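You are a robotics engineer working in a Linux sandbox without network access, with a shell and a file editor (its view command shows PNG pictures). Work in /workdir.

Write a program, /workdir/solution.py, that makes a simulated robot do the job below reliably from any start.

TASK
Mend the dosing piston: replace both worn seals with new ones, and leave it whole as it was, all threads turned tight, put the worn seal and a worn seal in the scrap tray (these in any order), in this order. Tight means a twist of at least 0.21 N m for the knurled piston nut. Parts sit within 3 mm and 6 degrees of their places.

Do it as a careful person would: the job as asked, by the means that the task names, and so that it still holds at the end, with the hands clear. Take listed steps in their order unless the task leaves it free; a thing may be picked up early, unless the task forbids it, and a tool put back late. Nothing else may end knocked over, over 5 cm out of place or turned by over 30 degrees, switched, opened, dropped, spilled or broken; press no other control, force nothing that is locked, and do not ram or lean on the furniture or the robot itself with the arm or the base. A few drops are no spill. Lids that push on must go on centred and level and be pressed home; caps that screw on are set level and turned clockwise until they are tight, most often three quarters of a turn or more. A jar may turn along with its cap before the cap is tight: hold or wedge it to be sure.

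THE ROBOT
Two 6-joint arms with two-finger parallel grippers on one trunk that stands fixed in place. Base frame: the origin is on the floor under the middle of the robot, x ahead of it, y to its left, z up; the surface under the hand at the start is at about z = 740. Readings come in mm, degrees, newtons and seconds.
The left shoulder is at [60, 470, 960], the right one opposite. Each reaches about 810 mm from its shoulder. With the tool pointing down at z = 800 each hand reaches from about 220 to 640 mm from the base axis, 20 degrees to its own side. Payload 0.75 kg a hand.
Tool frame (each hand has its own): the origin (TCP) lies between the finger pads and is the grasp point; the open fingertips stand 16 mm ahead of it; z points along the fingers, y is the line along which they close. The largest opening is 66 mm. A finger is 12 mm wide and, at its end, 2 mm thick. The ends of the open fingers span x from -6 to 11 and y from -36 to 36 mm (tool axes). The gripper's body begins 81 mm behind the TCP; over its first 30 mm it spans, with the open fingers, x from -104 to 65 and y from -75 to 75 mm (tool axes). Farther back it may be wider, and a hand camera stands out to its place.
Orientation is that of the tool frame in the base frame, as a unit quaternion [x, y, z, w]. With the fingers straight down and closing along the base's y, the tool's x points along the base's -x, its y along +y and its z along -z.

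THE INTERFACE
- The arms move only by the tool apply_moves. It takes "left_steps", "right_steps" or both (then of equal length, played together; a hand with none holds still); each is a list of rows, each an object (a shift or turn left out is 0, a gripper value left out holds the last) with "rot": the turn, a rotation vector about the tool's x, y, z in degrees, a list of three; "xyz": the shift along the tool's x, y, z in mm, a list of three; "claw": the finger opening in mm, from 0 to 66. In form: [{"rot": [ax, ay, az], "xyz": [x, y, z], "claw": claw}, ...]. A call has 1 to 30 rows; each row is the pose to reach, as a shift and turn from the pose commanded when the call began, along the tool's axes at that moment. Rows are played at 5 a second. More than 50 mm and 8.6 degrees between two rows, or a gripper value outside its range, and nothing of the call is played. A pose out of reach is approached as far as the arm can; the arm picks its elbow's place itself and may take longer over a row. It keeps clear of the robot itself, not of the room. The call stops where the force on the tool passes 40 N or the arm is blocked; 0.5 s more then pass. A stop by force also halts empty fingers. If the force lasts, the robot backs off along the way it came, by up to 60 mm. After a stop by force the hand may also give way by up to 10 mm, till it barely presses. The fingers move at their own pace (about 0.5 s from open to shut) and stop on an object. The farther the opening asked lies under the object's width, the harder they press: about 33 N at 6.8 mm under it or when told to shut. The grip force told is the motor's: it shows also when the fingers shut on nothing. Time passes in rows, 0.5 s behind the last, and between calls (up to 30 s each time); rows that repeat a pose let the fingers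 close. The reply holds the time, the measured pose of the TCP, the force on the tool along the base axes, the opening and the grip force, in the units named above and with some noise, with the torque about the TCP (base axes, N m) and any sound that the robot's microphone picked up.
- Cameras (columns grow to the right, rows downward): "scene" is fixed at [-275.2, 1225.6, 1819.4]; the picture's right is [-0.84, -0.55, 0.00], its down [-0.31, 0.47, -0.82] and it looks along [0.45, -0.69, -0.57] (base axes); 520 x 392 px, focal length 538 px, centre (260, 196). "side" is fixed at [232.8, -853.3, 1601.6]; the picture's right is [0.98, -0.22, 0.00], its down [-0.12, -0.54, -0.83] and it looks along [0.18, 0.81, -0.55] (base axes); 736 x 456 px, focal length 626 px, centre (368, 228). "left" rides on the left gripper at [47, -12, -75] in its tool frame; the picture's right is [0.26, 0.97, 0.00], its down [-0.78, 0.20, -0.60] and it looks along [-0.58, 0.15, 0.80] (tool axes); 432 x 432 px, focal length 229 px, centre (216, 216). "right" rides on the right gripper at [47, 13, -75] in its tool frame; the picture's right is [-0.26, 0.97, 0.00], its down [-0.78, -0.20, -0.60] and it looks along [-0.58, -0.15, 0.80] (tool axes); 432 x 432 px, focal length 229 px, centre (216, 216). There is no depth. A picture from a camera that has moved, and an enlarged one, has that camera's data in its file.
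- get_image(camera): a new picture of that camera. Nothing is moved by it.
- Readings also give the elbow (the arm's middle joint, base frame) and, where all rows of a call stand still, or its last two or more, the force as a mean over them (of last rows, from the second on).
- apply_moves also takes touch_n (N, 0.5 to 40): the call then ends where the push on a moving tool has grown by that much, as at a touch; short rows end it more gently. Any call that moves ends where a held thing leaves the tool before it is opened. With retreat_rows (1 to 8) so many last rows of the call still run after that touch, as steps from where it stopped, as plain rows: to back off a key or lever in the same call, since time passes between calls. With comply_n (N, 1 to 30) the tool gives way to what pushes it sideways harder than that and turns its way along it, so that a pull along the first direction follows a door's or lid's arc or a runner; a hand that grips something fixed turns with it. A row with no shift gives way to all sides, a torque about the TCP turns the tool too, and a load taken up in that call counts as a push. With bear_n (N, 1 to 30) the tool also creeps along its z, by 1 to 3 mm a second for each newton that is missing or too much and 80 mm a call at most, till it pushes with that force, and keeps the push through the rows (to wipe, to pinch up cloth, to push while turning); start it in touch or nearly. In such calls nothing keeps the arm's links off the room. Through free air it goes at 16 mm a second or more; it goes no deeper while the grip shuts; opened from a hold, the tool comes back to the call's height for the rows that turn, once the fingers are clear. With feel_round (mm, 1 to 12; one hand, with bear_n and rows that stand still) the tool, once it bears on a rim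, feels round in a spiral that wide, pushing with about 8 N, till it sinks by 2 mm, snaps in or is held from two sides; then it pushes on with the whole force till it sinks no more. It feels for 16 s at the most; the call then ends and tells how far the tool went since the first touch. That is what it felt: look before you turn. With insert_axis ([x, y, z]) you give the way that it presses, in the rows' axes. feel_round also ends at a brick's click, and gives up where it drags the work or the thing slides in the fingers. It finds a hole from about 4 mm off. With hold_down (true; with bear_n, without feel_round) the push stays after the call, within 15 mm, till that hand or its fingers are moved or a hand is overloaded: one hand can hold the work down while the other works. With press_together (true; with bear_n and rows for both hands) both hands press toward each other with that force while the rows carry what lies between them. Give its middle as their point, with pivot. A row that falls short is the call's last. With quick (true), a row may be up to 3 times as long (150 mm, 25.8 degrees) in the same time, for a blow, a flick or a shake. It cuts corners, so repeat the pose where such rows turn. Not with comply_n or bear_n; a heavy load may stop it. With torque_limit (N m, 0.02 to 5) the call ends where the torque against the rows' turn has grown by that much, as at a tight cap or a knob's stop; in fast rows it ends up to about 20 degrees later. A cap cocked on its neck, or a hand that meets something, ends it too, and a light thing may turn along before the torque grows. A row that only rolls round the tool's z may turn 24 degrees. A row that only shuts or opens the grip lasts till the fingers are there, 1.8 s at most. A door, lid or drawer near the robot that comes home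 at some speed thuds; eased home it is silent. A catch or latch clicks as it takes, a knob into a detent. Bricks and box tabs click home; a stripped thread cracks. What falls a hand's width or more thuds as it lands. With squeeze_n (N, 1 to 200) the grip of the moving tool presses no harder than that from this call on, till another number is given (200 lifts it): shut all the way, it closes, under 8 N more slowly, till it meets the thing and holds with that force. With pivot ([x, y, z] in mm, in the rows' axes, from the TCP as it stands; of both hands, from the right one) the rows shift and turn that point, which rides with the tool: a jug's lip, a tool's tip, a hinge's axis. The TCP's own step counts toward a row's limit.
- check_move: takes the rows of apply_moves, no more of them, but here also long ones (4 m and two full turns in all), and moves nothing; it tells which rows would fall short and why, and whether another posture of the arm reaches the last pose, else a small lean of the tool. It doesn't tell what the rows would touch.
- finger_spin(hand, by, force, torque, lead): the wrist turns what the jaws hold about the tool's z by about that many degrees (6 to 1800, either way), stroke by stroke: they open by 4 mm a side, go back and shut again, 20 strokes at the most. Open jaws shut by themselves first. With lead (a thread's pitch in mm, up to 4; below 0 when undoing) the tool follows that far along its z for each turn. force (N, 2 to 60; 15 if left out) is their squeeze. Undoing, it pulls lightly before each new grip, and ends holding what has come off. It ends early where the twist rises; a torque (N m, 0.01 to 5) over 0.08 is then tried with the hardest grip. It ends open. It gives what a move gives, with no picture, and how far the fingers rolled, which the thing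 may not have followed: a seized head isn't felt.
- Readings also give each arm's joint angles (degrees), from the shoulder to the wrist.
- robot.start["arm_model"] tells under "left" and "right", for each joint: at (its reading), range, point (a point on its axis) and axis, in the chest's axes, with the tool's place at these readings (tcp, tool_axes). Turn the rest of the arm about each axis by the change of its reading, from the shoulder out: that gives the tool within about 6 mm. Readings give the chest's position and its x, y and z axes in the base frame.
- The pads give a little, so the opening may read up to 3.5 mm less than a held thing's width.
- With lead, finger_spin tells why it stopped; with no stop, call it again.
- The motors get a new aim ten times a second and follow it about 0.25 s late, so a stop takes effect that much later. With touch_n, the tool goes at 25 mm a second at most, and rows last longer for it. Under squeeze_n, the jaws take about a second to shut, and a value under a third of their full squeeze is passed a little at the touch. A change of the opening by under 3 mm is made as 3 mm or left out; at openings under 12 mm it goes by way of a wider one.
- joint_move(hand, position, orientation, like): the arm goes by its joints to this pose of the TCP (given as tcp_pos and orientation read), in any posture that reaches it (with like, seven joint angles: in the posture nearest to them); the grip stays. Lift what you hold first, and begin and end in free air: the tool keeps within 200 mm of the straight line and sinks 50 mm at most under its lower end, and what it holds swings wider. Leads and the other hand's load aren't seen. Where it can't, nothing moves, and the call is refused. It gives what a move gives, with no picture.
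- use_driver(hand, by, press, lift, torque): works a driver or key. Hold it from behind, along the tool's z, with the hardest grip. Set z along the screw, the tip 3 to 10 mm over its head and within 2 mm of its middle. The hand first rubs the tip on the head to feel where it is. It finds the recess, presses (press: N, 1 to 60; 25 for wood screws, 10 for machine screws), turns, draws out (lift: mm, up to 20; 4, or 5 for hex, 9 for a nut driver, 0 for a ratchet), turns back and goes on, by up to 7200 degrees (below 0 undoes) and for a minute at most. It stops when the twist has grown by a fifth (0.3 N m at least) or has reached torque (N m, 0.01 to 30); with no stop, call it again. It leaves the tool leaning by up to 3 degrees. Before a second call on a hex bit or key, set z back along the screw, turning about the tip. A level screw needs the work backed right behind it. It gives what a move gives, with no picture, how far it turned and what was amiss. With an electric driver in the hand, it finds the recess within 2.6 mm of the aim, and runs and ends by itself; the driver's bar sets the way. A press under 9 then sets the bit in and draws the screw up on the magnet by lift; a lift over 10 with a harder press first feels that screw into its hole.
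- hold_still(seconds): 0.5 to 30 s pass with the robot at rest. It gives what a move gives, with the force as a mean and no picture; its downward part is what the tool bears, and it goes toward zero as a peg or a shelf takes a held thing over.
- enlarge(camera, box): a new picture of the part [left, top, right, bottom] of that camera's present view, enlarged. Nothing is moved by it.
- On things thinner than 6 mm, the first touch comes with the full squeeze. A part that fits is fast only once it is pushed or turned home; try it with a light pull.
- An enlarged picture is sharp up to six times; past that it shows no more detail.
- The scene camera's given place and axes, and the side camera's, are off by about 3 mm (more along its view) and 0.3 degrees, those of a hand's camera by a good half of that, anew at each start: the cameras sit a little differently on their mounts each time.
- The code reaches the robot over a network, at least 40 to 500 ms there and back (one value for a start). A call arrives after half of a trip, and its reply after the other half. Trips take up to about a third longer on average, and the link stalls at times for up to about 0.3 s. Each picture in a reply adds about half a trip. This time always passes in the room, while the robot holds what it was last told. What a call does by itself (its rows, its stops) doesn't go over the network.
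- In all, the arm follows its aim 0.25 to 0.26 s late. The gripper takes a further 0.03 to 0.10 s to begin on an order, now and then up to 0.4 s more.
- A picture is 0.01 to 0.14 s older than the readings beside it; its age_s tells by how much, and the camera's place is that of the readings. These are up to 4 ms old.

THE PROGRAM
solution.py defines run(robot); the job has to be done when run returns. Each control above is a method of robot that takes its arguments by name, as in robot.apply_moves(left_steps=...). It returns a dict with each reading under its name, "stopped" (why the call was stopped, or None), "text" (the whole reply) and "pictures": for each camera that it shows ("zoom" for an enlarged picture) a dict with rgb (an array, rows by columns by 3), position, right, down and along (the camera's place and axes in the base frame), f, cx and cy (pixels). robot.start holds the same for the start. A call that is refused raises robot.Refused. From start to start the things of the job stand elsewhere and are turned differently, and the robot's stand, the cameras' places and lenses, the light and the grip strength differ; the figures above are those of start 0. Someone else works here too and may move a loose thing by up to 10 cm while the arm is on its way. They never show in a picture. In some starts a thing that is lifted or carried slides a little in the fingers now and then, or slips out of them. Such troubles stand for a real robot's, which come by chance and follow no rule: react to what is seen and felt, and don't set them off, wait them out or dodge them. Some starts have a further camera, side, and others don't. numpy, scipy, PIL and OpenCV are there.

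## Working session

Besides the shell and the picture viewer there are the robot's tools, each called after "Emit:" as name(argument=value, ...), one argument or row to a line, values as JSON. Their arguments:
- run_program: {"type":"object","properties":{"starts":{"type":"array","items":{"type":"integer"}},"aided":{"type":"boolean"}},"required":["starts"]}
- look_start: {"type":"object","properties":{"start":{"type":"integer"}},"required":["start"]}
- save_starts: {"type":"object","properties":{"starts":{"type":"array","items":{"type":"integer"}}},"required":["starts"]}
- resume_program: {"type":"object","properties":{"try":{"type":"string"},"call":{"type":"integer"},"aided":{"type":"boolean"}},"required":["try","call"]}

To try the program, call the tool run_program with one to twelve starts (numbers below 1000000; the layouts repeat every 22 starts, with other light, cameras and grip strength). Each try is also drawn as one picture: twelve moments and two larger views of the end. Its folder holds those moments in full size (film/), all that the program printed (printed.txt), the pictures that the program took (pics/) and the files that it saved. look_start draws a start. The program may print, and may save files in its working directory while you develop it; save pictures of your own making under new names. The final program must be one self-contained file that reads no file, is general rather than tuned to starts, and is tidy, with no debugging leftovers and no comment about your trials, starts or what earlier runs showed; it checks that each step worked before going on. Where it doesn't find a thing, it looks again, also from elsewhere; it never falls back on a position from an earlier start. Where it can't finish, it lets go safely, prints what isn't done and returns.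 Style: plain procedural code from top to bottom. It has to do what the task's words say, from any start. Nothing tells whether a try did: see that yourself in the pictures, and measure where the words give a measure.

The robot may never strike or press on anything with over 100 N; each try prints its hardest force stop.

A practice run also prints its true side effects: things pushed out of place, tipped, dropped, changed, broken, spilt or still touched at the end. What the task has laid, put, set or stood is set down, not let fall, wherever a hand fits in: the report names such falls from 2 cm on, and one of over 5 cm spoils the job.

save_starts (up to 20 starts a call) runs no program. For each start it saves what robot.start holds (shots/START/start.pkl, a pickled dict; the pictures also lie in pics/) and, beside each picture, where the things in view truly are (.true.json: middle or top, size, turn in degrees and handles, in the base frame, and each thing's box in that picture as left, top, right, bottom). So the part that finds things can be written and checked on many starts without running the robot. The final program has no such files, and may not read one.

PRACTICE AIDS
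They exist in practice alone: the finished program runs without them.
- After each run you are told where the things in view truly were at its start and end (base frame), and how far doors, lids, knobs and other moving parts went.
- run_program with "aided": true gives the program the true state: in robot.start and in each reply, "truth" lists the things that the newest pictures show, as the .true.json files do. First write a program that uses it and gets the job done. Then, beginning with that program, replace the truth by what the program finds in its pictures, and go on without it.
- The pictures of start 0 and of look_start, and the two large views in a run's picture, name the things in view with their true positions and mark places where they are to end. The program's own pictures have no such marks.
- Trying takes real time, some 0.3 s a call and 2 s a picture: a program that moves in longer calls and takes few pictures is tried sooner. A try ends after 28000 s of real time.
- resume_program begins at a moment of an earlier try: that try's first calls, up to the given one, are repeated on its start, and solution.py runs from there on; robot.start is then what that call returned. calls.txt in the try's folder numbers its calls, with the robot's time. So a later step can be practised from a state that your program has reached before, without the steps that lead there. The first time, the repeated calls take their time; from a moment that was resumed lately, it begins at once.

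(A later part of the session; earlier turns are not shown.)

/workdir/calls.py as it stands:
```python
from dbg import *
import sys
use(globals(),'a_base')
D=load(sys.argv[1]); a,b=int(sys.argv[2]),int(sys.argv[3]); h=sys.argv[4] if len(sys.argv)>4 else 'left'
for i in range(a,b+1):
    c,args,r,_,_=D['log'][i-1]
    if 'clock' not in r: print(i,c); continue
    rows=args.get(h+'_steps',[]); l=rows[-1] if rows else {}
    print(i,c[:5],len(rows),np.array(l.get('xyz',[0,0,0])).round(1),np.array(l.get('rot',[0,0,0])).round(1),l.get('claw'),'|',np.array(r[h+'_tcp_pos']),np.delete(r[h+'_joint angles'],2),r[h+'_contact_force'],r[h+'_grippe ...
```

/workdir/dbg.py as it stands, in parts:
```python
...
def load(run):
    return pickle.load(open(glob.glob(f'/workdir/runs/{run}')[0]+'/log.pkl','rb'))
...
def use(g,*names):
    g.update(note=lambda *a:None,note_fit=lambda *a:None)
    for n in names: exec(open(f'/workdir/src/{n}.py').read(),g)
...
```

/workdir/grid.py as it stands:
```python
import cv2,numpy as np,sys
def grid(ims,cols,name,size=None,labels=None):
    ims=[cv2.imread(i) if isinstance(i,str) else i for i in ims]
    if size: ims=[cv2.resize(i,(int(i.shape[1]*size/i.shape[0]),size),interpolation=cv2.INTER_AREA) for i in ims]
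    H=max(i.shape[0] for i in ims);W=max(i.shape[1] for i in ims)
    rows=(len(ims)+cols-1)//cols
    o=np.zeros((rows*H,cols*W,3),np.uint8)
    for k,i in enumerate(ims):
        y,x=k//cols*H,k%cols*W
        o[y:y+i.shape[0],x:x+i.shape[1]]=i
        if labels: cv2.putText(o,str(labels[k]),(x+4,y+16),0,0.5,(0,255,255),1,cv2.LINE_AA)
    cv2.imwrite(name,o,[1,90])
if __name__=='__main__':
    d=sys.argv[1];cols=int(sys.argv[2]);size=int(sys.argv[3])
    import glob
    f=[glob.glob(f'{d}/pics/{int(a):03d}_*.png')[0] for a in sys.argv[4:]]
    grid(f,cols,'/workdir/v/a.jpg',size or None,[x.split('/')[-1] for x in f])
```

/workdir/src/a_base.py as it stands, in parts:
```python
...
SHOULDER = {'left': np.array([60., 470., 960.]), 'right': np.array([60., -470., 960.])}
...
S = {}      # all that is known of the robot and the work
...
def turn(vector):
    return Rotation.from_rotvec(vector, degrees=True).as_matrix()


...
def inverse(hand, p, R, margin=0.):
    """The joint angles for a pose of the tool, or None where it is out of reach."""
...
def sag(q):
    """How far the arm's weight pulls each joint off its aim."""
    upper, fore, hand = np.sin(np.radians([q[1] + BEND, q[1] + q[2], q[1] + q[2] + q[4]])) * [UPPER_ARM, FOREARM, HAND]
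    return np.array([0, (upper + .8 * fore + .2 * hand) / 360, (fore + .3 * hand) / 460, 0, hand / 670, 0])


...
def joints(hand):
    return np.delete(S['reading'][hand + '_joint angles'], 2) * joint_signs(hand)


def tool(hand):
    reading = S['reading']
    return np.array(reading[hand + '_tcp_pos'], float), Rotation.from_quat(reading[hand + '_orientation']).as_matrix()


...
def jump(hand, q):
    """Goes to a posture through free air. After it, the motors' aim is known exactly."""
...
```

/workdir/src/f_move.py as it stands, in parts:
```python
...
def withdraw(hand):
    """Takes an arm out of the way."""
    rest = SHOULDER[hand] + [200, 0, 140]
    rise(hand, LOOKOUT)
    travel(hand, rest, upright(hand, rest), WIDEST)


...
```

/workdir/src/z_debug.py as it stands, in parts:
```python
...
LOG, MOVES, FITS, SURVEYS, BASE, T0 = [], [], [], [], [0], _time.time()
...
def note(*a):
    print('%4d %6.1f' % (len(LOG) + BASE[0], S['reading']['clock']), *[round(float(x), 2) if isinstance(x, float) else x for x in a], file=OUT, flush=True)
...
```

Emit:
run_program(
  starts=[116,126],
  aided=true,
)

```text
start 116: the program ran to its end; ended at 1345 s after 935 calls; force stops 0; side effects: none; picture: runs/019_start116/film.png
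truly, at the start (base frame, mm): new seal middle [421.0, -54.0, 745.0], turned 124.0 degrees; guide ring middle [442.0, 113.0, 834.0], turned -90.0 degrees; new seal middle [338.0, -4.0, 745.0], turned 103.0 degrees; follower plate middle [442.0, 113.0, 858.0], turned -90.0 degrees; knurled piston nut middle [442.0, 113.0, 872.0], turned -90.0 degrees; worn seal middle [442.0, 113.0, 820.0], turned -90.0 degrees; worn seal middle [442.0, 113.0, 847.0], turned -90.0 degrees; scrap top [364.0, 200.0, 744.0], turned -56.0 degrees; white spares box left front ear middle [330.0, -165.0, 741.0], turned to -0.0 degrees (shut 90.0, open 0.0); white spares box left side middle [422.0, -165.0, 741.0], turned to -0.0 degrees (shut 90.0, open 0.0); white spares box left back ear middle [514.0, -166.0, 741.0], turned to 0.0 degrees (shut 90.0, open 0.0); white spares box front wall middle [330.0, -272.0, 741.0], turned to -0.0 degrees (shut 90.0, open 0.0); white spares box wall top middle [301.0, -272.0, 741.0], turned to -0.0 degrees (shut 90.0, open 0.0); white spares box inner wall middle [273.0, -272.0, 741.0], turned to -0.0 degrees (shut 90.0, open 0.0); white spares box middle [422.0, -272.0, 741.0], turned -90.0 degrees; scrap tray middle [364.0, 200.0, 754.0], turned -56.0 degrees
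truly, at the end (base frame, mm): new seal middle [442.0, 112.0, 820.0], turned 133.0 degrees; guide ring middle [442.0, 112.0, 834.0], turned -97.0 degrees; new seal middle [442.0, 112.0, 847.0], turned 164.0 degrees; follower plate middle [442.0, 112.0, 858.0], turned -102.0 degrees; knurled piston nut middle [442.0, 113.0, 871.0], turned -34.0 degrees; worn seal middle [252.0, 148.0, 745.0], turned 145.0 degrees; worn seal middle [270.0, -44.0, 745.0], turned -45.0 degrees; scrap top [364.0, 200.0, 744.0], turned -56.0 degrees; seal tin middle [322.0, -483.0, 750.0], turned -78.0 degrees; knurled coil nut middle [312.0, 453.0, 748.0], turned 90.0 degrees; knurled coil nut middle [312.0, 513.0, 748.0], turned 90.0 degrees; knurled coil nut middle [312.0, 393.0, 748.0], turned 90.0 degrees; coil plug middle [377.0, 453.0, 754.0], turned -90.0 degrees; coil plug middle [377.0, 513.0, 754.0], turned -90.0 degrees; coil plug middle [377.0, 393.0, 754.0], turned -90.0 degrees; white spares box right front ear middle [330.0, -380.0, 741.0], turned to -0.0 degrees (shut 90.0, open 0.0)
truly, parts that move: white spares box left front ear turns from 90 (shut) to 0 (open) degrees: -0 at the start, -0 to -0 on the way, -0 at the end; white spares box left side turns from 90 (shut) to 0 (open) degrees: -0 at the start, -0 to -0 on the way, -0 at the end; white spares box left back ear turns from 90 (shut) to 0 (open) degrees: 0 at the start, 0 to 0 on the way, 0 at the end; white spares box front wall turns from 90 (shut) to 0 (open) degrees: -0 at the start, -0 to -0 on the way, -0 at the end; white spares box wall top turns from 90 (shut) to 0 (open) degrees: -0 at the start, -0 to -0 on the way, -0 at the end; white spares box inner wall turns from 90 (shut) to 0 (open) degrees: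 -0 at the start, -0 to -0 on the way, -0 at the end; white spares box right front ear turns from 90 (shut) to 0 (open) degrees: -0 at the start, -0 to -0 on the way, -0 at the end; white spares box right side turns from 90 (shut) to 0 (open) degrees: -0 at the start, -0 to -0 on the way, -0 at the end
Trouble: the nut does not get tight. Taking stock again.
Trouble: the nut slipped out of the fingers. Taking stock again.
Trouble: the nut slipped out of the fingers. Taking stock again.
Trouble: the nut slipped out of the fingers. Taking stock again.
Trouble: the nut slipped out of the fingers. Taking stock again.
Trouble: the nut slipped out of the fingers. Taking stock again.
Trouble: the nut slipped out of the fingers. Taking stock again.
Trouble: the nut slipped out of the fingers. Taking stock again.
Trouble: the nut slipped out of the fingers. Taking stock again.
Trouble: the nut slipped out of the fingers. Taking stock again.
Trouble: the nut slipped out of the fingers. Taking stock again.
Trouble: the nut slipped out of the fingers. Taking stock again.
Not done: tightening the nut, laying both worn seals in the scrap tray.

start 126: the program ran to its end; ended at 1453 s after 1064 calls; force stops 1, the hardest at 40 N; side effects: none; picture: runs/019_start126/film.png
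truly, at the start (base frame, mm): new seal middle [297.0, -35.0, 745.0], turned 140.0 degrees; guide ring middle [442.0, 13.0, 834.0], turned -90.0 degrees; new seal middle [483.0, -130.0, 745.0], turned 101.0 degrees; follower plate middle [442.0, 13.0, 858.0], turned -90.0 degrees; knurled piston nut middle [442.0, 13.0, 872.0], turned -90.0 degrees; worn seal middle [442.0, 13.0, 820.0], turned -90.0 degrees; worn seal middle [442.0, 13.0, 847.0], turned -90.0 degrees; scrap top [445.0, 146.0, 744.0], turned -78.0 degrees; scrap tray middle [445.0, 146.0, 754.0], turned -78.0 degrees; white spares box left front ear middle [330.0, -265.0, 741.0], turned to -0.0 degrees (shut 90.0, open 0.0); coil plug middle [377.0, 293.0, 754.0], turned -90.0 degrees; white spares box left side middle [422.0, -265.0, 741.0], turned to -0.0 degrees (shut 90.0, open 0.0); knurled coil nut middle [312.0, 293.0, 748.0], turned 90.0 degrees; bronze silencer middle [454.0, 317.0, 770.0], turned -90.0 degrees; pressure gauge middle [510.0, 317.0, 778.0], turned -90.0 degrees; coil plug middle [377.0, 353.0, 754.0], turned -90.0 degrees
truly, at the end (base frame, mm): new seal middle [442.0, 12.0, 847.0], turned -176.0 degrees; guide ring middle [442.0, 12.0, 834.0], turned -92.0 degrees; new seal middle [442.0, 12.0, 820.0], turned 55.0 degrees; follower plate middle [441.0, 12.0, 858.0], turned -88.0 degrees; knurled piston nut middle [442.0, 13.0, 871.0], turned 35.0 degrees; worn seal middle [249.0, -90.0, 745.0], turned 161.0 degrees; worn seal middle [294.0, 194.0, 745.0], turned -92.0 degrees; scrap top [445.0, 146.0, 744.0], turned -78.0 degrees; white spares box right front ear middle [330.0, -480.0, 741.0], turned to -0.0 degrees (shut 90.0, open 0.0); knurled coil nut middle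 [312.0, 413.0, 748.0], turned 90.0 degrees; seal tin middle [322.0, -583.0, 750.0], turned -78.0 degrees; white spares box inner wall middle [273.0, -372.0, 741.0], turned to -0.0 degrees (shut 90.0, open 0.0); white spares box wall top middle [301.0, -372.0, 741.0], turned to -0.0 degrees (shut 90.0, open 0.0); white spares box front wall middle [330.0, -372.0, 741.0], turned to -0.0 degrees (shut 90.0, open 0.0); coil plug middle [377.0, 413.0, 754.0], turned -90.0 degrees; knurled coil nut middle [312.0, 353.0, 748.0], turned 90.0 degrees
truly, parts that move: white spares box left front ear turns from 90 (shut) to 0 (open) degrees: -0 at the start, -0 to -0 on the way, -0 at the end; white spares box left side turns from 90 (shut) to 0 (open) degrees: -0 at the start, -0 to -0 on the way, -0 at the end; white spares box wall top turns from 90 (shut) to 0 (open) degrees: -0 at the start, -0 to -0 on the way, -0 at the end; white spares box right front ear turns from 90 (shut) to 0 (open) degrees: -0 at the start, -0 to -0 on the way, -0 at the end; white spares box inner wall turns from 90 (shut) to 0 (open) degrees: -0 at the start, -0 to -0 on the way, -0 at the end; white spares box left back ear turns from 90 (shut) to 0 (open) degrees: 0 at the start, 0 to 0 on the way, 0 at the end; white spares box front wall turns from 90 (shut) to 0 (open) degrees: -0 at the start, -0 to -0 on the way, -0 at the end; white spares box right side turns from 90 (shut) to 0 (open) degrees: -0 at the start, -0 to -0 on the way, -0 at the end
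Trouble: the fingers did not shut on the nut. Taking stock again.
Trouble: the follower plate slipped out of the fingers. Taking stock again.
Trouble: the fingers did not shut on the nut. Taking stock again.
Trouble: the nut slipped out of the fingers. Taking stock again.
Trouble: the nut does not get tight. Taking stock again.
Trouble: the nut slipped out of the fingers. Taking stock again.
Trouble: the nut slipped out of the fingers. Taking stock again.
Trouble: the nut slipped out of the fingers. Taking stock again.
Trouble: the nut slipped out of the fingers. Taking stock again.
Trouble: the nut slipped out of the fingers. Taking stock again.
Trouble: the nut slipped out of the fingers. Taking stock again.
Trouble: the nut slipped out of the fingers. Taking stock again.
Not done: tightening the nut, laying both worn seals in the scrap tray.
```

```bash
cd /workdir; grep -E "entered|seated|crept|started" runs/019_start116/log.txt | cut -c1-110 | head -30; awk '/CHECKPOINT tighten/{f=1} f' runs/019_start116/log.txt | grep -v -E "settled|measure|spotted|leaflet|tray 0|stack" | cut -c1-120 | awk 'NR<60 || (NR>150 && NR<200)'; grep settled runs/019_start116/log.txt | awk '{print $4}' | sort | uniq -c
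```

```text
  78  123.2    crept 11 0.2
  91  139.9    crept 11 0.1
  98  151.9    crept 11 4.6
 108  166.3    crept 11 9.4
 215  325.9    crept -9.75 -8.0
 215  325.9   entered [ 0.56 -0.81 -4.75]
 218  329.7   seated [-0.94 -0.65  0.71] [-2.4, 1.5, 10.8]
 245  365.0    crept -9.82 -10.5
 245  365.0   entered [ 0.14 -0.15 -7.18]
 248  367.7   seated [ 0.26 -0.77 -0.25] [-3.7, 3.0, 9.1]
 274  403.7    crept -9.99 -8.2
 274  403.7   entered [-0.25  0.03 -4.71]
 277  405.9   seated [ 0.17  0.01 -1.43] [-5.3, 4.9, 2.3]
 299  434.9    crept -9.67 -5.0
 299  434.9   entered [ 0.02 -1.08 -1.83]
 305  440.9    crept -9.37 -2.9
 305  440.9   entered [ 2.32  0.42 -0.03]
 313  448.6    crept -9.07 -8.7
 313  448.6   entered [-0.88  0.32 -6.13]
 316  451.5   seated [-0.55 -0.29  0.47] [-0.8, 1.6, 9.8]
 338  483.7    crept -9.07 -6.4
 338  483.7   entered [ 0.89 -0.38 -3.83]
 339  487.0   started -0.08
 340  488.5    crept 9 0.1
 345  497.0 CHECKPOINT tighten
 352  510.9   drag -0.06
 354  511.9   nut [ 0.49 -0.35  7.59] 0.78 [-1.19  1.48 24.3 ] [-0.29  0.26]
 357  515.6   shut nut 29.0 33.4
 358  518.8   turn 150 149.4 -0.04 29.0
 362  524.0   nut [ 0.27 -0.31  6.48] 0.75 [ 1.21 -0.32 24.5 ] [ 0.22 -0.22]
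 369  531.0   shut nut 29.0 33.2
 370  534.2   turn 150 149.2 0.01 29.0
 374  539.5   nut [ 0.37 -0.54  5.02] 0.77 [ 1.21 -1.32 22.8 ] [ 0.47 -0.67]
 377  543.0   shut nut 28.0 33.2
 378  546.4   turn 150 149.6 0.03 28.0
 382  551.5   nut [ 0.4  -0.29  3.93] 0.75 [ 0.71 -0.42 23.3 ] [ 0.25 -0.38]
 385  555.0   shut nut 28.8 32.9
 386  558.2   turn 150 149.3 0.03 28.5
 390  563.3   nut [0.09 0.   2.52] 0.74 [ 0.61 -0.92 23.3 ] [ 0.21 -0.64]
 394  567.7   shut nut 29.0 32.6
 395  570.9   turn 150 149.5 -0.02 29.0
 399  576.0   nut [-0.01 -0.2   1.43] 0.73 [-0.49 -1.72 21.6 ] [-0.17 -0.37]
 401  578.8   shut nut 28.8 32.4
 402  579.8   turn -104 -104.5 0.02 28.8
 403  580.8   turn -58 -58.8 -0.01 28.8
 404  581.9   turn -12 -13.0 -0.03 28.8
 405  582.9   turn 34 33.2 -0.0 28.5
 406  583.9   turn 80 79.3 -0.03 28.5
 407  585.2   turn 126 125.7 -0.0 28.5
 408  586.3   turn 150 149.6 -0.03 28.5
 412  591.4   nut [ 0.34 -0.23  0.1 ] 0.75 [-0.89  0.08 20.6 ] [0.01 0.06]
 415  594.9   shut nut 28.0 33.0
 416  596.0   turn -104 -105.2 -0.14 28.0
 420  598.9   nut [ 0.22 -0.3   0.01] 0.75 [ 1.41 -1.02 20.2 ] [ 0.86 -0.12]
 423  602.4   shut nut 28.8 32.9
 424  603.4   turn -104 -105.3 -0.23 28.0
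 428  606.3   nut [ 0.32  0.42 -0.12] 0.75 [ 1.21 -0.32 19.6 ] [ 0.96 -0.18]
 430  609.0   shut nut 28.8 32.8
 431  610.2   turn -104 -104.6 -0.19 28.0
 435  613.1   nut [ 0.01 -0.24 -0.27] 0.76 [ 1.61 -0.22 19.2 ] [ 0.92 -0.43]
 437  615.8   shut nut 28.5 32.9
 438  616.8   turn -104 -105.5 -0.44 28.5
 442  619.7   nut [ 0.15 -0.18 -0.59] 0.74 [ 0.01 -2.32 18.9 ] [ 0.68 -0.96]
 444  622.4   shut nut 27.8 33.0
 445  623.9   turn -104 -104.1 0.2 25.5
 446  625.3   turn -89 -89.6 -0.12 22.5
 450  628.4   nut [-0.08 -0.31 -0.38] 0.75 [ -4.79 -13.72  19.4 ] [ 1.59 -2.03]
 453  632.6   shut nut 27.8 33.0
 454  633.6   turn -135 -136.0 -0.44 28.5
 458  636.6   nut [ 0.47 -0.85 -0.35] 0.74 [ 1.71 -3.12 18.6 ] [ 0.61 -1.46]
 460  639.4   shut nut 28.0 33.0
 461  640.4   turn -104 -105.0 -0.18 26.8
 465  643.3   nut [-0.01 -0.22 -0.36] 0.75 [-3.29 -8.52 19.  ] [ 0.27 -1.93]
 469  648.0   shut nut 28.2 32.7
 470  649.2   turn -104 -105.0 -0.32 27.5
 472  651.0 TROUBLE the nut does not get tight
 483  676.1 CHECKPOINT tighten
 489  690.6   drag -0.09
 491  691.6   nut [ 0.04 -0.48 -0.53] 0.77 [-1.15  1.24 16.42] [-0.09  0.17]
 495  696.1   shut nut 28.8 33.0
 496  697.2   turn -104 -104.4 0.01 26.8
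 497  698.9 TROUBLE the nut slipped out of the fingers
 509  723.0 CHECKPOINT tighten
 815 1134.7   nut [-0.22 -0.41 -0.25] 0.77 [ 2.63  3.52 19.33] [ 0.01 -0.32]
 818 1138.2   shut nut 28.2 33.2
 819 1139.3   turn -104 -105.8 -0.43 29.0
 823 1142.2   nut [-0.3 -0.3 -0.3] 0.76 [ 0.23 -1.98 18.63] [-0.39 -2.12]
 825 1145.6   shut nut 28.5 32.8
 826 1146.6   turn -104 -104.4 0.12 24.8
 827 1148.2 TROUBLE the nut slipped out of the fingers
 840 1173.2 CHECKPOINT tighten
 846 1187.7   drag -0.03
 848 1188.7   nut [-0.02 -0.56 -0.04] 0.76 [-1.07  1.98 17.4 ] [-0.09  0.33]
 851 1192.3   shut nut 28.0 33.3
 852 1193.3   turn -104 -104.4 0.09 24.2
 853 1194.8 TROUBLE the nut slipped out of the fingers
 865 1219.8 CHECKPOINT tighten
 871 1234.3   drag -0.03
 873 1235.1   nut [ 0.14 -0.64 -0.42] 0.78 [-2.41  3.14 15.33] [-0.72  0.61]
 878 1240.2   shut nut 28.0 33.1
 879 1241.5   turn -104 -104.2 0.03 24.2
 880 1242.8 TROUBLE the nut slipped out of the fingers
 892 1267.2 CHECKPOINT tighten
 898 1281.7   drag -0.04
 900 1282.8   nut [-0.   -0.23 -0.27] 0.76 [-0.27  0.89 17.87] [-0.08  0.  ]
 901 1284.6   shut nut 28.0 33.0
 902 1286.2   turn -104 -104.1 0.14 24.5
 903 1287.7 TROUBLE the nut slipped out of the fingers
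 915 1313.1 CHECKPOINT tighten
 921 1327.6   drag -0.04
 923 1328.4   nut [-0.06 -0.6  -0.47] 0.77 [-2.06  2.62 15.57] [-0.56  0.2 ]
 926 1332.4   shut nut 27.8 33.5
 927 1333.4   turn -104 -104.5 0.16 25.2
 928 1334.3 TROUBLE the nut slipped out of the fingers
 935 1344.7 END real 889 s, cpu 93 s
      9 0
     19 1
     18 2
      7 3
      5 4
     13 5
```

```bash
cd /workdir; awk '/CHECKPOINT tighten/{exit} 1' runs/019_start126/log.txt | grep -v -E "measure|spotted|leaflet|tray 0|stack|spot |fingers [0-9]|down" | cut -c1-130 | sed -n '3,130p' | awk '{$2="";print}'
```

```text
21  CHECKPOINT strip 5
27  nut [ 0.04 -0.51 0. ] 0.72 [-0.36 -0.39 21.2 ] [ 0.8 -0.9]
33  settled 5 [ 1.02 -0.85 14.6 ]
34  shut nut 0.0 25.3
34  TROUBLE the fingers did not shut on the nut
45  CHECKPOINT strip 5
51  nut [ 0.11 -0.39 0.05] 0.74 [-0.72 0.3 21.61] [ 0.73 -0.82]
57  settled 5 [ 1.09 -1.17 9.66]
58  shut nut 28.0 33.0
59  undone -149.2 0.12 27.8
63  nut [ 0.23 -0.43 1.43] 0.73 [ 0.18 -1. 29.11] [ 1.16 -1.54]
69  settled 5 [0.78 0.08 6.68]
70  shut nut 28.9 33.4
71  undone -149.1 0.03 28.2
75  nut [-0.08 -0.29 2.05] 0.73 [-0.42 0.9 23.21] [ 1.13 -1.17]
76  settled 1 [-0.72 -0.27 0.27]
77  shut nut 29.2 33.3
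78  undone -149.3 0.12 29.2
82  nut [ 0.03 -0.25 3.61] 0.74 [-0.82 1.4 19.91] [ 1.01 -1.27]
83  settled 1 [ 0.08 -0.71 -0.29]
84  shut nut 29.0 32.4
85  undone -149.1 0.06 28.2
89  nut [-0.05 -0.29 5.28] 0.76 [-0.92 0.7 20.91] [ 0.87 -1.82]
95  settled 5 [ 1.25 -0.67 1.24]
96  shut nut 28.3 33.0
97  undone -149.1 0.08 27.8
98  crept 11 0.3
102  nut [-0.23 -0.44 6.5 ] 0.75 [-1.12 0.1 22.21] [ 1.19 -2.51]
103  settled 1 [ 0.34 -0.32 0.11]
104  shut nut 29.2 32.9
105  undone -149.5 0.09 28.9
106  crept 11 0.3
110  nut [-0. -0.42 7.88] 0.75 [ 0.88 0.2 26.81] [ 1.66 -2.97]
112  settled 1 [0.01 0.26 0.04]
113  shut nut 29.2 32.8
114  undone -149.2 0.08 29.2
115  crept 11 0.3
119  nut [-0.1 0.08 5.41] 0.77 [-0.82 2. 24.61] [ 0.75 -0.84]
125  settled 5 [ 1.8 -0.94 2.8 ]
126  shut nut 28.3 32.8
127  undone -149.3 0.01 28.0
128  crept 11 8.1
129  PARK nut left [321. 53. 744.] cost 18 lean 0 yaw 0 room 23
136  CHECKPOINT strip 4
142  settled 1 [ 0.58 0.03 -0.83]
143  shut follower plate 43.6 32.4
145  PARK follower plate left [303. 119. 744.] cost 49 lean 4 yaw 0 room 21
149  HEARD ['heard: thud']
149  TROUBLE the follower plate slipped out of the fingers
162  CHECKPOINT strip 3
166  settled 1 [-0.67 0.33 0. ]
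167  shut worn seal 46.8 33.2
169  PARK worn seal left [298. 197. 744.] cost 90 lean 4 yaw 0 room 20
176  CHECKPOINT strip 2
182  settled 1 [ 0.29 -0.09 -0.08]
183  shut guide ring 46.0 33.3
185  PARK guide ring left [256. 59. 744.] cost 103 lean 4 yaw -100 room 21
192  CHECKPOINT strip 1
198  settled 1 [ 0.1 -0.63 -0.12]
199  shut worn seal 47.0 32.4
201  PARK worn seal left [250. -85. 744.] cost 181 lean 4 yaw -90 room 18
208  CHECKPOINT strip 0
212  CHECKPOINT build 0
212  PICK new seal right [ 480. -123. 744.] cost 61 lean 0 yaw 10 room 22
225  heading right 3.1 [446.57 10.65 810.94]
225  shift right [-5.54 5.79 7.04]
235  settled 4 [ 0.4 0.27 -0.63]
236  shut new seal 48.2 4.7
238  PARK new seal right [358. -79. 744.] cost 124 lean 0 yaw -50 room 23
245  PICK new seal left [357. -80. 743.] cost 91 lean 10 yaw 10 room 23
256  settled 2 [-0.13 -0.34 -0.83]
257  shut new seal 45.5 4.8
261  held [ 3.69 0.5 18.45] [-0.95 0.5 0.5 ] [-8.49 0.32] 0.75
269  settled 5 [-0.67 -1.04 -0.62]
270  crept -9.88 -6.0
270  entered [ 0.03 -1.24 -2.62]
278  settled 5 [-0.67 1.06 -0.42]
279  crept -10.08 -9.6
279  entered [ 1.33 -0.44 -6.02]
282  held [ 4.72 0.14 16.51] [ 1.04 -0.36 -1.93] [-9.98 0.1 ] 0.74
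282  seated [ 0.9 -0.31 0.53] [-0.7, 1.3, 6.8]
288  CHECKPOINT build 1
288  PICK guide ring left [256. 59. 745.] cost 27 lean 4 yaw -100 room 22
294  settled 0 [0.06 0.45 0.23]
295  shut guide ring 46.0 33.3
299  held [ 4.66 0.26 19.62] [0.61 0.26 0.31] [-3.91 -0.22] 0.66
304  settled 3 [ 0.14 -0.19 -0.77]
305  crept -9.73 -11.2
305  entered [ 0.64 -0.69 -7.97]
308  held [ 4.91 0.19 19.41] [ 0.26 -0.07 -0.21] [-4.44 -0.13] 0.72
308  seated [ 1. -1.35 1.23] [-1.1, 1.1, 10.4]
314  CHECKPOINT build 2
314  PICK new seal left [296. -29. 744.] cost 10 lean 2 yaw -30 room 21
324  settled 4 [-0.66 -0.55 -0.8 ]
325  shut new seal 48.1 3.9
329  held [ 3.64 0.37 18.58] [-0.08 0.37 0.96] [-0.65 0.53] 0.73
331  settled 0 [ 0.32 -0.38 2.07]
332  crept -12.57 -12.2
332  entered [ 0.92 -1.48 -6.13]
335  held [ 4.28 0.17 17.1 ] [ 0.64 -0.2 -1.48] [-1.41 -0.09] 0.72
335  seated [ 0.05 -1.32 -0.97] [0.5, -0.4, -0.9]
341  CHECKPOINT build 3
341  PICK follower plate left [300. 123. 744.] cost 12 lean 4 yaw 0 room 23
347  settled 0 [0.71 0.05 0.34]
348  shut follower plate 43.4 32.6
352  held [ 4.97 0.02 18.31] [1.04 0.02 0.6 ] [-4.07 -0.17] 0.78
360  settled 5 [ 0.76 -1.56 0.94]
361  crept -11.44 -4.0
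361  entered [ 1.46 -1.56 0.94]
369  settled 5 [-0.24 -0.16 6.94]
370  crept -17.44 -26.6
370  entered [ -0.14 -0.06 -15.66]
373  held [ 5.14 0.13 18.27] [ 0.16 0.12 -0.04] [-4.96 -0.73] 0.81
373  seated [-0.24 -0.31 1.56] [3.5, -3.4, 4.2]
379  CHECKPOINT build 4
379  PICK nut left [322. 51. 744.] cost 0 lean 0 yaw 0 room 25
386  settled 1 [0.41 0.2 0.71]
387  shut nut 27.8 33.5
391  held [ 0.97 0.19 19.88] [-0.03 0.19 0.76] [-0.02 -0.79] 0.74
397  settled 4 [0.01 0.37 0.8 ]
398  crept -11.3 -7.3
398  entered [ 1.21 -0.73 -2.5 ]
399  started -0.04
400  crept 9 0.2
```

```bash
cd /workdir; python3 calls.py 019_start116 292 313 | cut -c1-150; python3 calls.py 019_start116 363 369 | cut -c1-150
```

```text
292 apply 4 [-0.9 -0.4  0. ] [-0.3 -0.2  0.6] 0.0 | [487.7 279.  758.5] [ 24.8  40.2  89.9  -2.2  50.2 -31. ] [-0.1, -0.5, 0.1] 45.0 
293 apply 2 [ -4.1   4.1 -39.1] [-0.7 -1.1  0.2] None | [488.7 278.5 786.8] [ 24.8  37.   89.3  -2.2  53.9 -31.3] [1.8, -1.3, -3.2] 45.0 
294 apply 5 [   1.4    3.5 -134.5] [ 0.  -0.1 -0. ] None | [487.6 279.  918.8] [ 24.8  25.4  81.5  -1.8  73.5 -32.1] [0.7, -0.4, -2.7] 45.0 
295 apply 9 [-143.2 -126.6   14.1] [  1.3   0.5 -11.5] None | [462.7  92.4 913.2] [43.7 44.9 48.5 -1.5 87.  -2.2] [-4.9, 4.8, -2.6] 45.0 
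296 enlarge
297 apply 3 [26.2  5.2 -0.3] [ 0.5 -0.4 -0.2] None | [446.2 109.7 903.6] [43.4 39.2 60.6 -1.1 81.1 -2.4] [5.1, -4.2, -1.6] 45.0 
298 apply 3 [-0.1 -0.1  8. ] [-0.   0.  -0.3] None | [445.8 109.9 897.3] [43.4 39.2 62.  -1.  79.5 -2.4] [4.2, -3.3, -1.7] 45.0 
299 apply 4 [-0.2 -2.  18.9] [-0.   1.6  0.3] None | [446.  109.2 892.3] [43.4 39.6 62.3 -0.9 78.9 -2.4] [-1.2, 0.2, 1.2] 45.0 
300 apply 2 [ -2.    2.7 -30.7] [-0.1 -2.2 -0.3] None | [446.  111.  901.1] [43.2 39.  61.5 -0.8 80.4 -2.5] [0.4, 0.3, -3.3] 45.0 
301 apply 2 [ 3.9 -5.6 18.5] [0.1 1.4 0.3] None | [446.3 111.3 896.1] [43.2 39.  62.5 -0.8 79.  -2.5] [2.5, -2.0, -0.8] 45.0 
302 apply 1 [-3.1  2.3 -2.4] [-0.1 -0.9 -0. ] None | [446.7 110.4 898. ] [43.2 39.  62.2 -0.8 79.3 -2.5] [-2.3, 1.6, -1.1] 45.0 
303 apply 1 [0.4 0.5 1.8] [-0.2  0.   0. ] None | [448.2 108.9 897.3] [43.2 39.  62.3 -0.8 78.5 -2.5] [2.6, -2.1, 0.7] 45.0 
304 apply 1 [2.5 0.4 0.5] [-0.1  0.7  0. ] None | [447.3 110.2 897. ] [43.2 39.  62.3 -0.9 78.8 -2.5] [2.0, -0.4, -0.1] 45.0 
305 apply 4 [ 0.2 -0.6 14.9] [0.1 1.1 0. ] None | [448.3 110.7 894.1] [43.2 39.3 62.4 -1.1 78.5 -2.5] [-0.7, 1.9, 7.1] 45.0 
306 apply 2 [ -3.   -2.5 -33.6] [ 0.3 -2.4 -0.1] None | [445.2 111.2 900.6] [43.3 39.  61.6 -0.9 80.4 -2.5] [-0.3, 0.1, -3.8] 45.0 
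307 apply 2 [ 4.3  2.5 18.6] [-0.   1.5 -0.2] None | [445.4 110.6 896.6] [43.3 39.  62.5 -0.8 79.1 -2.5] [2.3, -1.5, -0.3] 45.0 
308 apply 1 [-0.2  0.7 -2.4] [-0.2 -0.   0.3] None | [444.7 111.2 896.5] [43.3 39.  62.5 -0.8 79.4 -2.5] [0.3, -0.4, -0.9] 45.0 
309 apply 1 [-0.5  0.6  0. ] [-0.2 -0.1  0. ] None | [446.  111.5 896.6] [43.3 39.  62.5 -1.1 79.1 -2.5] [2.6, -3.2, -1.2] 45.0 
310 apply 1 [ 1.2 -1.1 -0. ] [ 0.3  0.3 -0.1] None | [445.4 112.2 896.6] [43.3 39.  62.5 -1.1 79.4 -2.5] [0.3, -0.4, -1.5] 45.0 
311 apply 1 [-0.8 -0.6  0. ] [ 0.2 -0.2 -0. ] None | [444.2 111.1 896.5] [43.3 39.  62.5 -0.7 79.5 -2.4] [-1.3, 1.4, -2.2] 45.0 
312 apply 1 [-0.3  1.6 -0. ] [-0.5 -0.1 -0. ] None | [445.1 111.9 896.7] [43.3 39.  62.5 -1.  79.5 -2.4] [-0.8, 0.7, -1.0] 45.0 
313 apply 4 [ 0.6 -0.6 14.7] [0.1 1.3 0. ] None | [445.1 110.6 888. ] [43.4 39.9 62.5 -1.  78.9 -2.4] [-2.0, 1.1, -0.2] 45.0 
363 apply 1 [-0.3  1.  -1.7] [-0.3 -0.   0.5] None | [442.6 111.3 889. ] [ 43.6  37.9  65.9  -1.2  75.6 149.5] [1.2, -2.1, -0.6] 42.0 
364 apply 1 [-1.9 -0.7 -0. ] [ 0.2 -0.6  0. ] None | [443.4 112.6 889. ] [ 43.6  37.9  65.9  -1.8  75.8 149.5] [2.4, -2.7, 0.1] 42.0 
365 apply 1 [-0.4  1.4  0. ] [-0.4 -0.1 -0.1] None | [441.5 113.5 889. ] [ 43.6  37.9  65.9  -1.5  76.2 149.4] [1.7, -2.3, 0.6] 42.0 
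366 apply 1 [ 1.  -1.4  0. ] [0.4 0.3 0.2] None | [441.6 113.4 889. ] [ 43.6  37.9  65.9  -1.5  76.2 149.4] [1.5, -1.0, 0.1] 42.0 
367 apply 1 [ 0.6 -0.6 -0. ] [0.2 0.2 0. ] None | [443.5 113.5 889.2] [ 43.6  37.8  65.9  -1.9  75.9 149.4] [0.7, 0.3, -0.5] 42.0 
368 apply 1 [ 0.1  1.9 -0.9] [-0.5  0.1 -0.1] None | [442.6 112.7 888.3] [ 43.6  37.8  66.1  -1.5  75.7 149.4] [3.4, -3.5, 0.2] 42.0 
369 apply 4 [ 0.4 -0.8  2.8] [0.2 0.1 0.1] 0.0 | [442.6 112.7 888.3] [ 43.6  37.8  66.1  -1.5  75.6 149.4] [-0.4, -0.1, -0.3] 29.0 
```

```bash
cd /workdir; cat > an23.py <<'EOF'
from dbg import *
import sys
use(globals(),'a_base')
def ik(h,p,R):
    global JOINT_MIN,JOINT_MAX
    JOINT_MIN,JOINT_MAX=np.full(6,-999),np.full(6,999); return inverse(h,p,R)
def seq(run,h='left'):
    D=load(run); out=[]; T=None
    for i,(c,a,r,_,_) in enumerate(D['log']):
        if c=='joint_move' and a['hand']==h: T=(np.array(a['position']),Rotation.from_quat(a['orientation']).as_matrix())
        elif c=='apply_moves' and h+'_steps' in a and T is not None:
            l=a[h+'_steps'][-1]; T=(T[0]+T[1]@l.get('xyz',[0,0,0]),T[1]@turn(l['rot']))
            if r['stopped']: T=None; continue
        else: continue
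        q=np.delete(r[h+'_joint angles'],2)*np.array([-1,1,1,-1,1,-1] if h=='left' else 1); aim=ik(h,*T)
        if aim is not None: out.append((i+1,aim,q,np.array(r[h+'_contact_force']),r[h+'_ft_torque']))
    return out
if __name__=='__main__':
    a,b=int(sys.argv[2]),int(sys.argv[3])
    for n,aim,q,f,t in seq(sys.argv[1],*sys.argv[4:]):
        if a<=n<=b: print(n,'aim',(aim+sag(q))[:5],'q',q[:5],'lead',(aim+sag(q)-q)[:5].round(2))
EOF
python3 an23.py 019_start116 297 313;python3 an23.py 019_start116 361 369; python3 an23.py 019_start126 24 34
```

```text
297 aim [-43.01  37.97  61.5    0.72  80.75] q [-43.4  39.2  60.6   1.1  81.1] lead [ 0.39 -1.23  0.9  -0.38 -0.35]
298 aim [-43.01  38.31  62.42   0.73  79.48] q [-43.4  39.2  62.    1.   79.5] lead [ 0.39 -0.89  0.42 -0.27 -0.02]
299 aim [-43.24  40.57  62.06   0.81  79.14] q [-43.4  39.6  62.3   0.9  78.9] lead [ 0.16  0.97 -0.24 -0.09  0.24]
300 aim [-43.01  38.    60.71   0.82  80.79] q [-43.2  39.   61.5   0.8  80.4] lead [ 0.19 -1.   -0.79  0.02  0.39]
301 aim [-43.57  39.06  62.42   0.83  79.48] q [-43.2  39.   62.5   0.8  79. ] lead [-0.37  0.06 -0.08  0.03  0.48]
302 aim [-43.35  39.    62.06   0.85  79.03] q [-43.2  39.   62.2   0.8  79.3] lead [-0.15  0.   -0.14  0.05 -0.27]
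303 aim [-43.35  39.    62.42   1.01  78.69] q [-43.2  39.   62.3   0.8  78.5] lead [-0.15  0.    0.12  0.21  0.19]
304 aim [-43.35  39.    62.52   1.16  79.27] q [-43.2  39.   62.3   0.9  78.8] lead [-0.15 -0.    0.22  0.26  0.47]
305 aim [-43.35  40.62  62.52   1.08  78.79] q [-43.2  39.3  62.4   1.1  78.5] lead [-0.15  1.32  0.12 -0.02  0.29]
306 aim [-43.57  38.    60.71   0.72  80.79] q [-43.3  39.   61.6   0.9  80.4] lead [-0.27 -1.   -0.89 -0.18  0.39]
307 aim [-43.29  39.06  62.42   0.83  79.48] q [-43.3  39.   62.5   0.8  79.1] lead [ 0.01  0.06 -0.08  0.03  0.38]
308 aim [-43.3   39.    62.06   1.04  79.88] q [-43.3  39.   62.5   0.8  79.4] lead [-0.   -0.   -0.44  0.24  0.48]
309 aim [-43.3   39.    62.06   1.22  79.74] q [-43.3  39.   62.5   1.1  79.1] lead [-0.    0.   -0.44  0.12  0.64]
310 aim [-43.3   39.    62.06   0.91  80.08] q [-43.3  39.   62.5   1.1  79.4] lead [ 0.   -0.   -0.44 -0.19  0.68]
311 aim [-43.3   39.    62.06   0.74  79.85] q [-43.3  39.   62.5   0.7  79.5] lead [-0.   -0.   -0.44  0.04  0.35]
312 aim [-43.3   39.    62.06   1.2   79.74] q [-43.3  39.   62.5   1.   79.5] lead [-0.   -0.   -0.44  0.2   0.24]
313 aim [-43.3   40.59  62.05   1.12  79.43] q [-43.4  39.9  62.5   1.   78.9] lead [ 0.1   0.69 -0.45  0.12  0.53]
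361 aim [-43.6  37.9  65.9   1.6  75.7] q [-43.6  37.9  65.9   1.6  75.6] lead [0.  0.  0.  0.  0.1]
363 aim [-43.6   37.74  65.85   1.38  76.05] q [-43.6  37.9  65.9   1.2  75.6] lead [ 0.   -0.16 -0.05  0.18  0.45]
364 aim [-43.6   37.74  65.85   1.85  76.43] q [-43.6  37.9  65.9   1.8  75.8] lead [ 0.   -0.16 -0.05  0.05  0.63]
365 aim [-43.6   37.74  65.85   1.56  76.71] q [-43.6  37.9  65.9   1.5  76.2] lead [ 0.   -0.16 -0.05  0.06  0.51]
366 aim [-43.6   37.74  65.85   1.77  76.27] q [-43.6  37.9  65.9   1.5  76.2] lead [ 0.   -0.16 -0.05  0.27  0.07]
367 aim [-43.6   37.74  65.85   1.83  76.03] q [-43.6  37.8  65.9   1.9  75.9] lead [ 0.   -0.06 -0.05 -0.07  0.13]
368 aim [-43.6   37.64  65.85   1.33  76.31] q [-43.6  37.8  66.1   1.5  75.7] lead [ 0.   -0.16 -0.25 -0.17  0.61]
369 aim [-43.6  37.8  66.1   1.5  75.7] q [-43.6  37.8  66.1   1.5  75.6] lead [0.  0.  0.  0.  0.1]
24 aim [-48.04  55.16  27.25  -5.9   93.76] q [-48.   55.7  27.4  -5.7  93.6] lead [-0.04 -0.54 -0.15 -0.2   0.16]
25 aim [-47.99  60.57  24.67  -6.06  94.24] q [-48.   59.7  24.9  -5.7  94. ] lead [ 0.01  0.87 -0.23 -0.36  0.24]
26 aim [-47.99  60.57  24.67  -6.06  94.24] q [-48.   60.1  24.2  -5.8  94.5] lead [ 0.01  0.47  0.47 -0.26 -0.26]
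28 aim [-48.    61.18  24.33  -6.22  94.89] q [-48.   60.2  25.   -6.2  94.3] lead [-0.    0.98 -0.67 -0.02  0.59]
29 aim [-48.    59.72  23.97  -5.65  94.73] q [-48.   60.7  23.3  -5.5  94.9] lead [-0.   -0.98  0.67 -0.15 -0.17]
30 aim [-48.    59.12  24.33  -6.22  95.11] q [-48.   59.3  25.   -6.   94.3] lead [-0.   -0.18 -0.67 -0.22  0.81]
31 aim [-48.    60.84  23.97  -5.9   94.85] q [-48.   60.2  24.   -5.7  94.8] lead [-0.    0.64 -0.03 -0.2   0.05]
32 aim [-48.    61.1   24.33  -6.21  94.89] q [-48.   60.4  24.6  -6.1  94.2] lead [-0.    0.7  -0.27 -0.11  0.69]
33 aim [-48.    59.56  23.97  -5.86  95.23] q [-48.   60.   21.9  -5.8  96.2] lead [-0.   -0.44  2.07 -0.06 -0.97]
34 aim [-48.   60.   21.9  -5.8  96.2] q [-47.7  60.   21.   -5.8  96.6] lead [-0.3 -0.   0.9  0.  -0.4]
```

```bash
cd /workdir; cat > exp/jm.py <<'EOF'


def run(robot):
    S.update(robot=robot, reading=robot.start, active=None, aligned=set(), held=None, camera={}, aim={},
             adrift={hand: True for hand in SHOULDER}, doubt={hand: 8. for hand in SHOULDER}, bias={hand: np.zeros(6) for hand in SHOULDER},
             tilt={hand: np.eye(3) for hand in SHOULDER}, shift={hand: np.zeros(3) for hand in SHOULDER})
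    for h in SHOULDER: S['aim'][h] = joints(h)
    withdraw('right'); h = 'left'
    for q0 in (np.array([-43.3, 36, 62, 0, 82, 0.]), np.array([-48, 55, 30, 0, 95, 0.])):
        jump(h, q0); q = q0.copy()
        for j, steps in ((4, [.2] * 3 + [-.2] * 4), (3, [.2] * 3 + [-.2] * 4), (1, [.4] * 5 + [-.4] * 7), (2, [.3] * 4 + [-.3] * 6)):
            for s in steps:
                q[j] += s; t = S['reading']['clock']; jump(h, q)
                note(j, 'dt', S['reading']['clock'] - t, 'aim', (q - q0)[1:5], 'q', (joints(h) - q0)[1:5], tool(h)[0])
    note(LOG[-1][2]['text'][-200:])
EOF
./build.sh src/a_base.py src/b_fit.py src/c_look.py src/d_spot.py src/e_plan.py src/f_move.py exp/jm.py src/z_debug.py
```

```text
(no output)
```

Emit:
run_program(
  starts=[116],
  aided=true,
)

```text
start 116: the program ran to its end; ended at 68 s after 76 calls; force stops 0; side effects: none; picture: runs/020_start116/film.png
truly, at the start (base frame, mm): new seal middle [421.0, -54.0, 745.0], turned 124.0 degrees; guide ring middle [442.0, 113.0, 834.0], turned -90.0 degrees; new seal middle [338.0, -4.0, 745.0], turned 103.0 degrees; follower plate middle [442.0, 113.0, 858.0], turned -90.0 degrees; knurled piston nut middle [442.0, 113.0, 872.0], turned -90.0 degrees; worn seal middle [442.0, 113.0, 820.0], turned -90.0 degrees; worn seal middle [442.0, 113.0, 847.0], turned -90.0 degrees; scrap top [364.0, 200.0, 744.0], turned -56.0 degrees; white spares box left front ear middle [330.0, -165.0, 741.0], turned to -0.0 degrees (shut 90.0, open 0.0); white spares box left side middle [422.0, -165.0, 741.0], turned to -0.0 degrees (shut 90.0, open 0.0); white spares box left back ear middle [514.0, -166.0, 741.0], turned to 0.0 degrees (shut 90.0, open 0.0); white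 spares box front wall middle [330.0, -272.0, 741.0], turned to -0.0 degrees (shut 90.0, open 0.0); white spares box wall top middle [301.0, -272.0, 741.0], turned to -0.0 degrees (shut 90.0, open 0.0); white spares box inner wall middle [273.0, -272.0, 741.0], turned to -0.0 degrees (shut 90.0, open 0.0); white spares box middle [422.0, -272.0, 741.0], turned -90.0 degrees; scrap tray middle [364.0, 200.0, 754.0], turned -56.0 degrees
truly, at the end (base frame, mm): new seal middle [421.0, -54.0, 745.0], turned 124.0 degrees; guide ring middle [442.0, 113.0, 834.0], turned -90.0 degrees; new seal middle [338.0, -4.0, 745.0], turned 103.0 degrees; follower plate middle [442.0, 113.0, 858.0], turned -90.0 degrees; knurled piston nut middle [442.0, 113.0, 872.0], turned -90.0 degrees; worn seal middle [442.0, 113.0, 820.0], turned -90.0 degrees; worn seal middle [442.0, 113.0, 847.0], turned -90.0 degrees; scrap top [364.0, 200.0, 744.0], turned -56.0 degrees; piston leaflet middle [664.0, 105.0, 873.0], turned -87.0 degrees; scrap tray middle [364.0, 200.0, 754.0], turned -56.0 degrees; white spares box left side middle [422.0, -165.0, 741.0], turned to -0.0 degrees (shut 90.0, open 0.0); white spares box left back ear middle [514.0, -166.0, 741.0], turned to 0.0 degrees (shut 90.0, open 0.0); white spares box left front ear middle [330.0, -165.0, 741.0], turned to -0.0 degrees (shut 90.0, open 0.0); white spares box left lid wing middle [605.0, -177.0, 741.0], turned to 0.0 degrees (shut 90.0, open 0.0); seal tin middle [322.0, -483.0, 750.0], turned -78.0 degrees; white spares box middle [422.0, -272.0, 741.0], turned -90.0 degrees
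truly, parts that move: white spares box left front ear turns from 90 (shut) to 0 (open) degrees: -0 at the start, -0 to -0 on the way, -0 at the end; white spares box left side turns from 90 (shut) to 0 (open) degrees: -0 at the start, -0 to -0 on the way, -0 at the end; white spares box left back ear turns from 90 (shut) to 0 (open) degrees: 0 at the start, 0 to 0 on the way, 0 at the end; white spares box front wall turns from 90 (shut) to 0 (open) degrees: -0 at the start, -0 to -0 on the way, -0 at the end; white spares box wall top turns from 90 (shut) to 0 (open) degrees: -0 at the start, -0 to -0 on the way, -0 at the end; white spares box inner wall turns from 90 (shut) to 0 (open) degrees: -0 at the start, -0 to -0 on the way, -0 at the end; white spares box right front ear turns from 90 (shut) to 0 (open) degrees: -0 at the start, -0 to -0 on the way, -0 at the end; white spares box right side turns from 90 (shut) to 0 (open) degrees: -0 at the start, -0 to -0 on the way, -0 at the end
```

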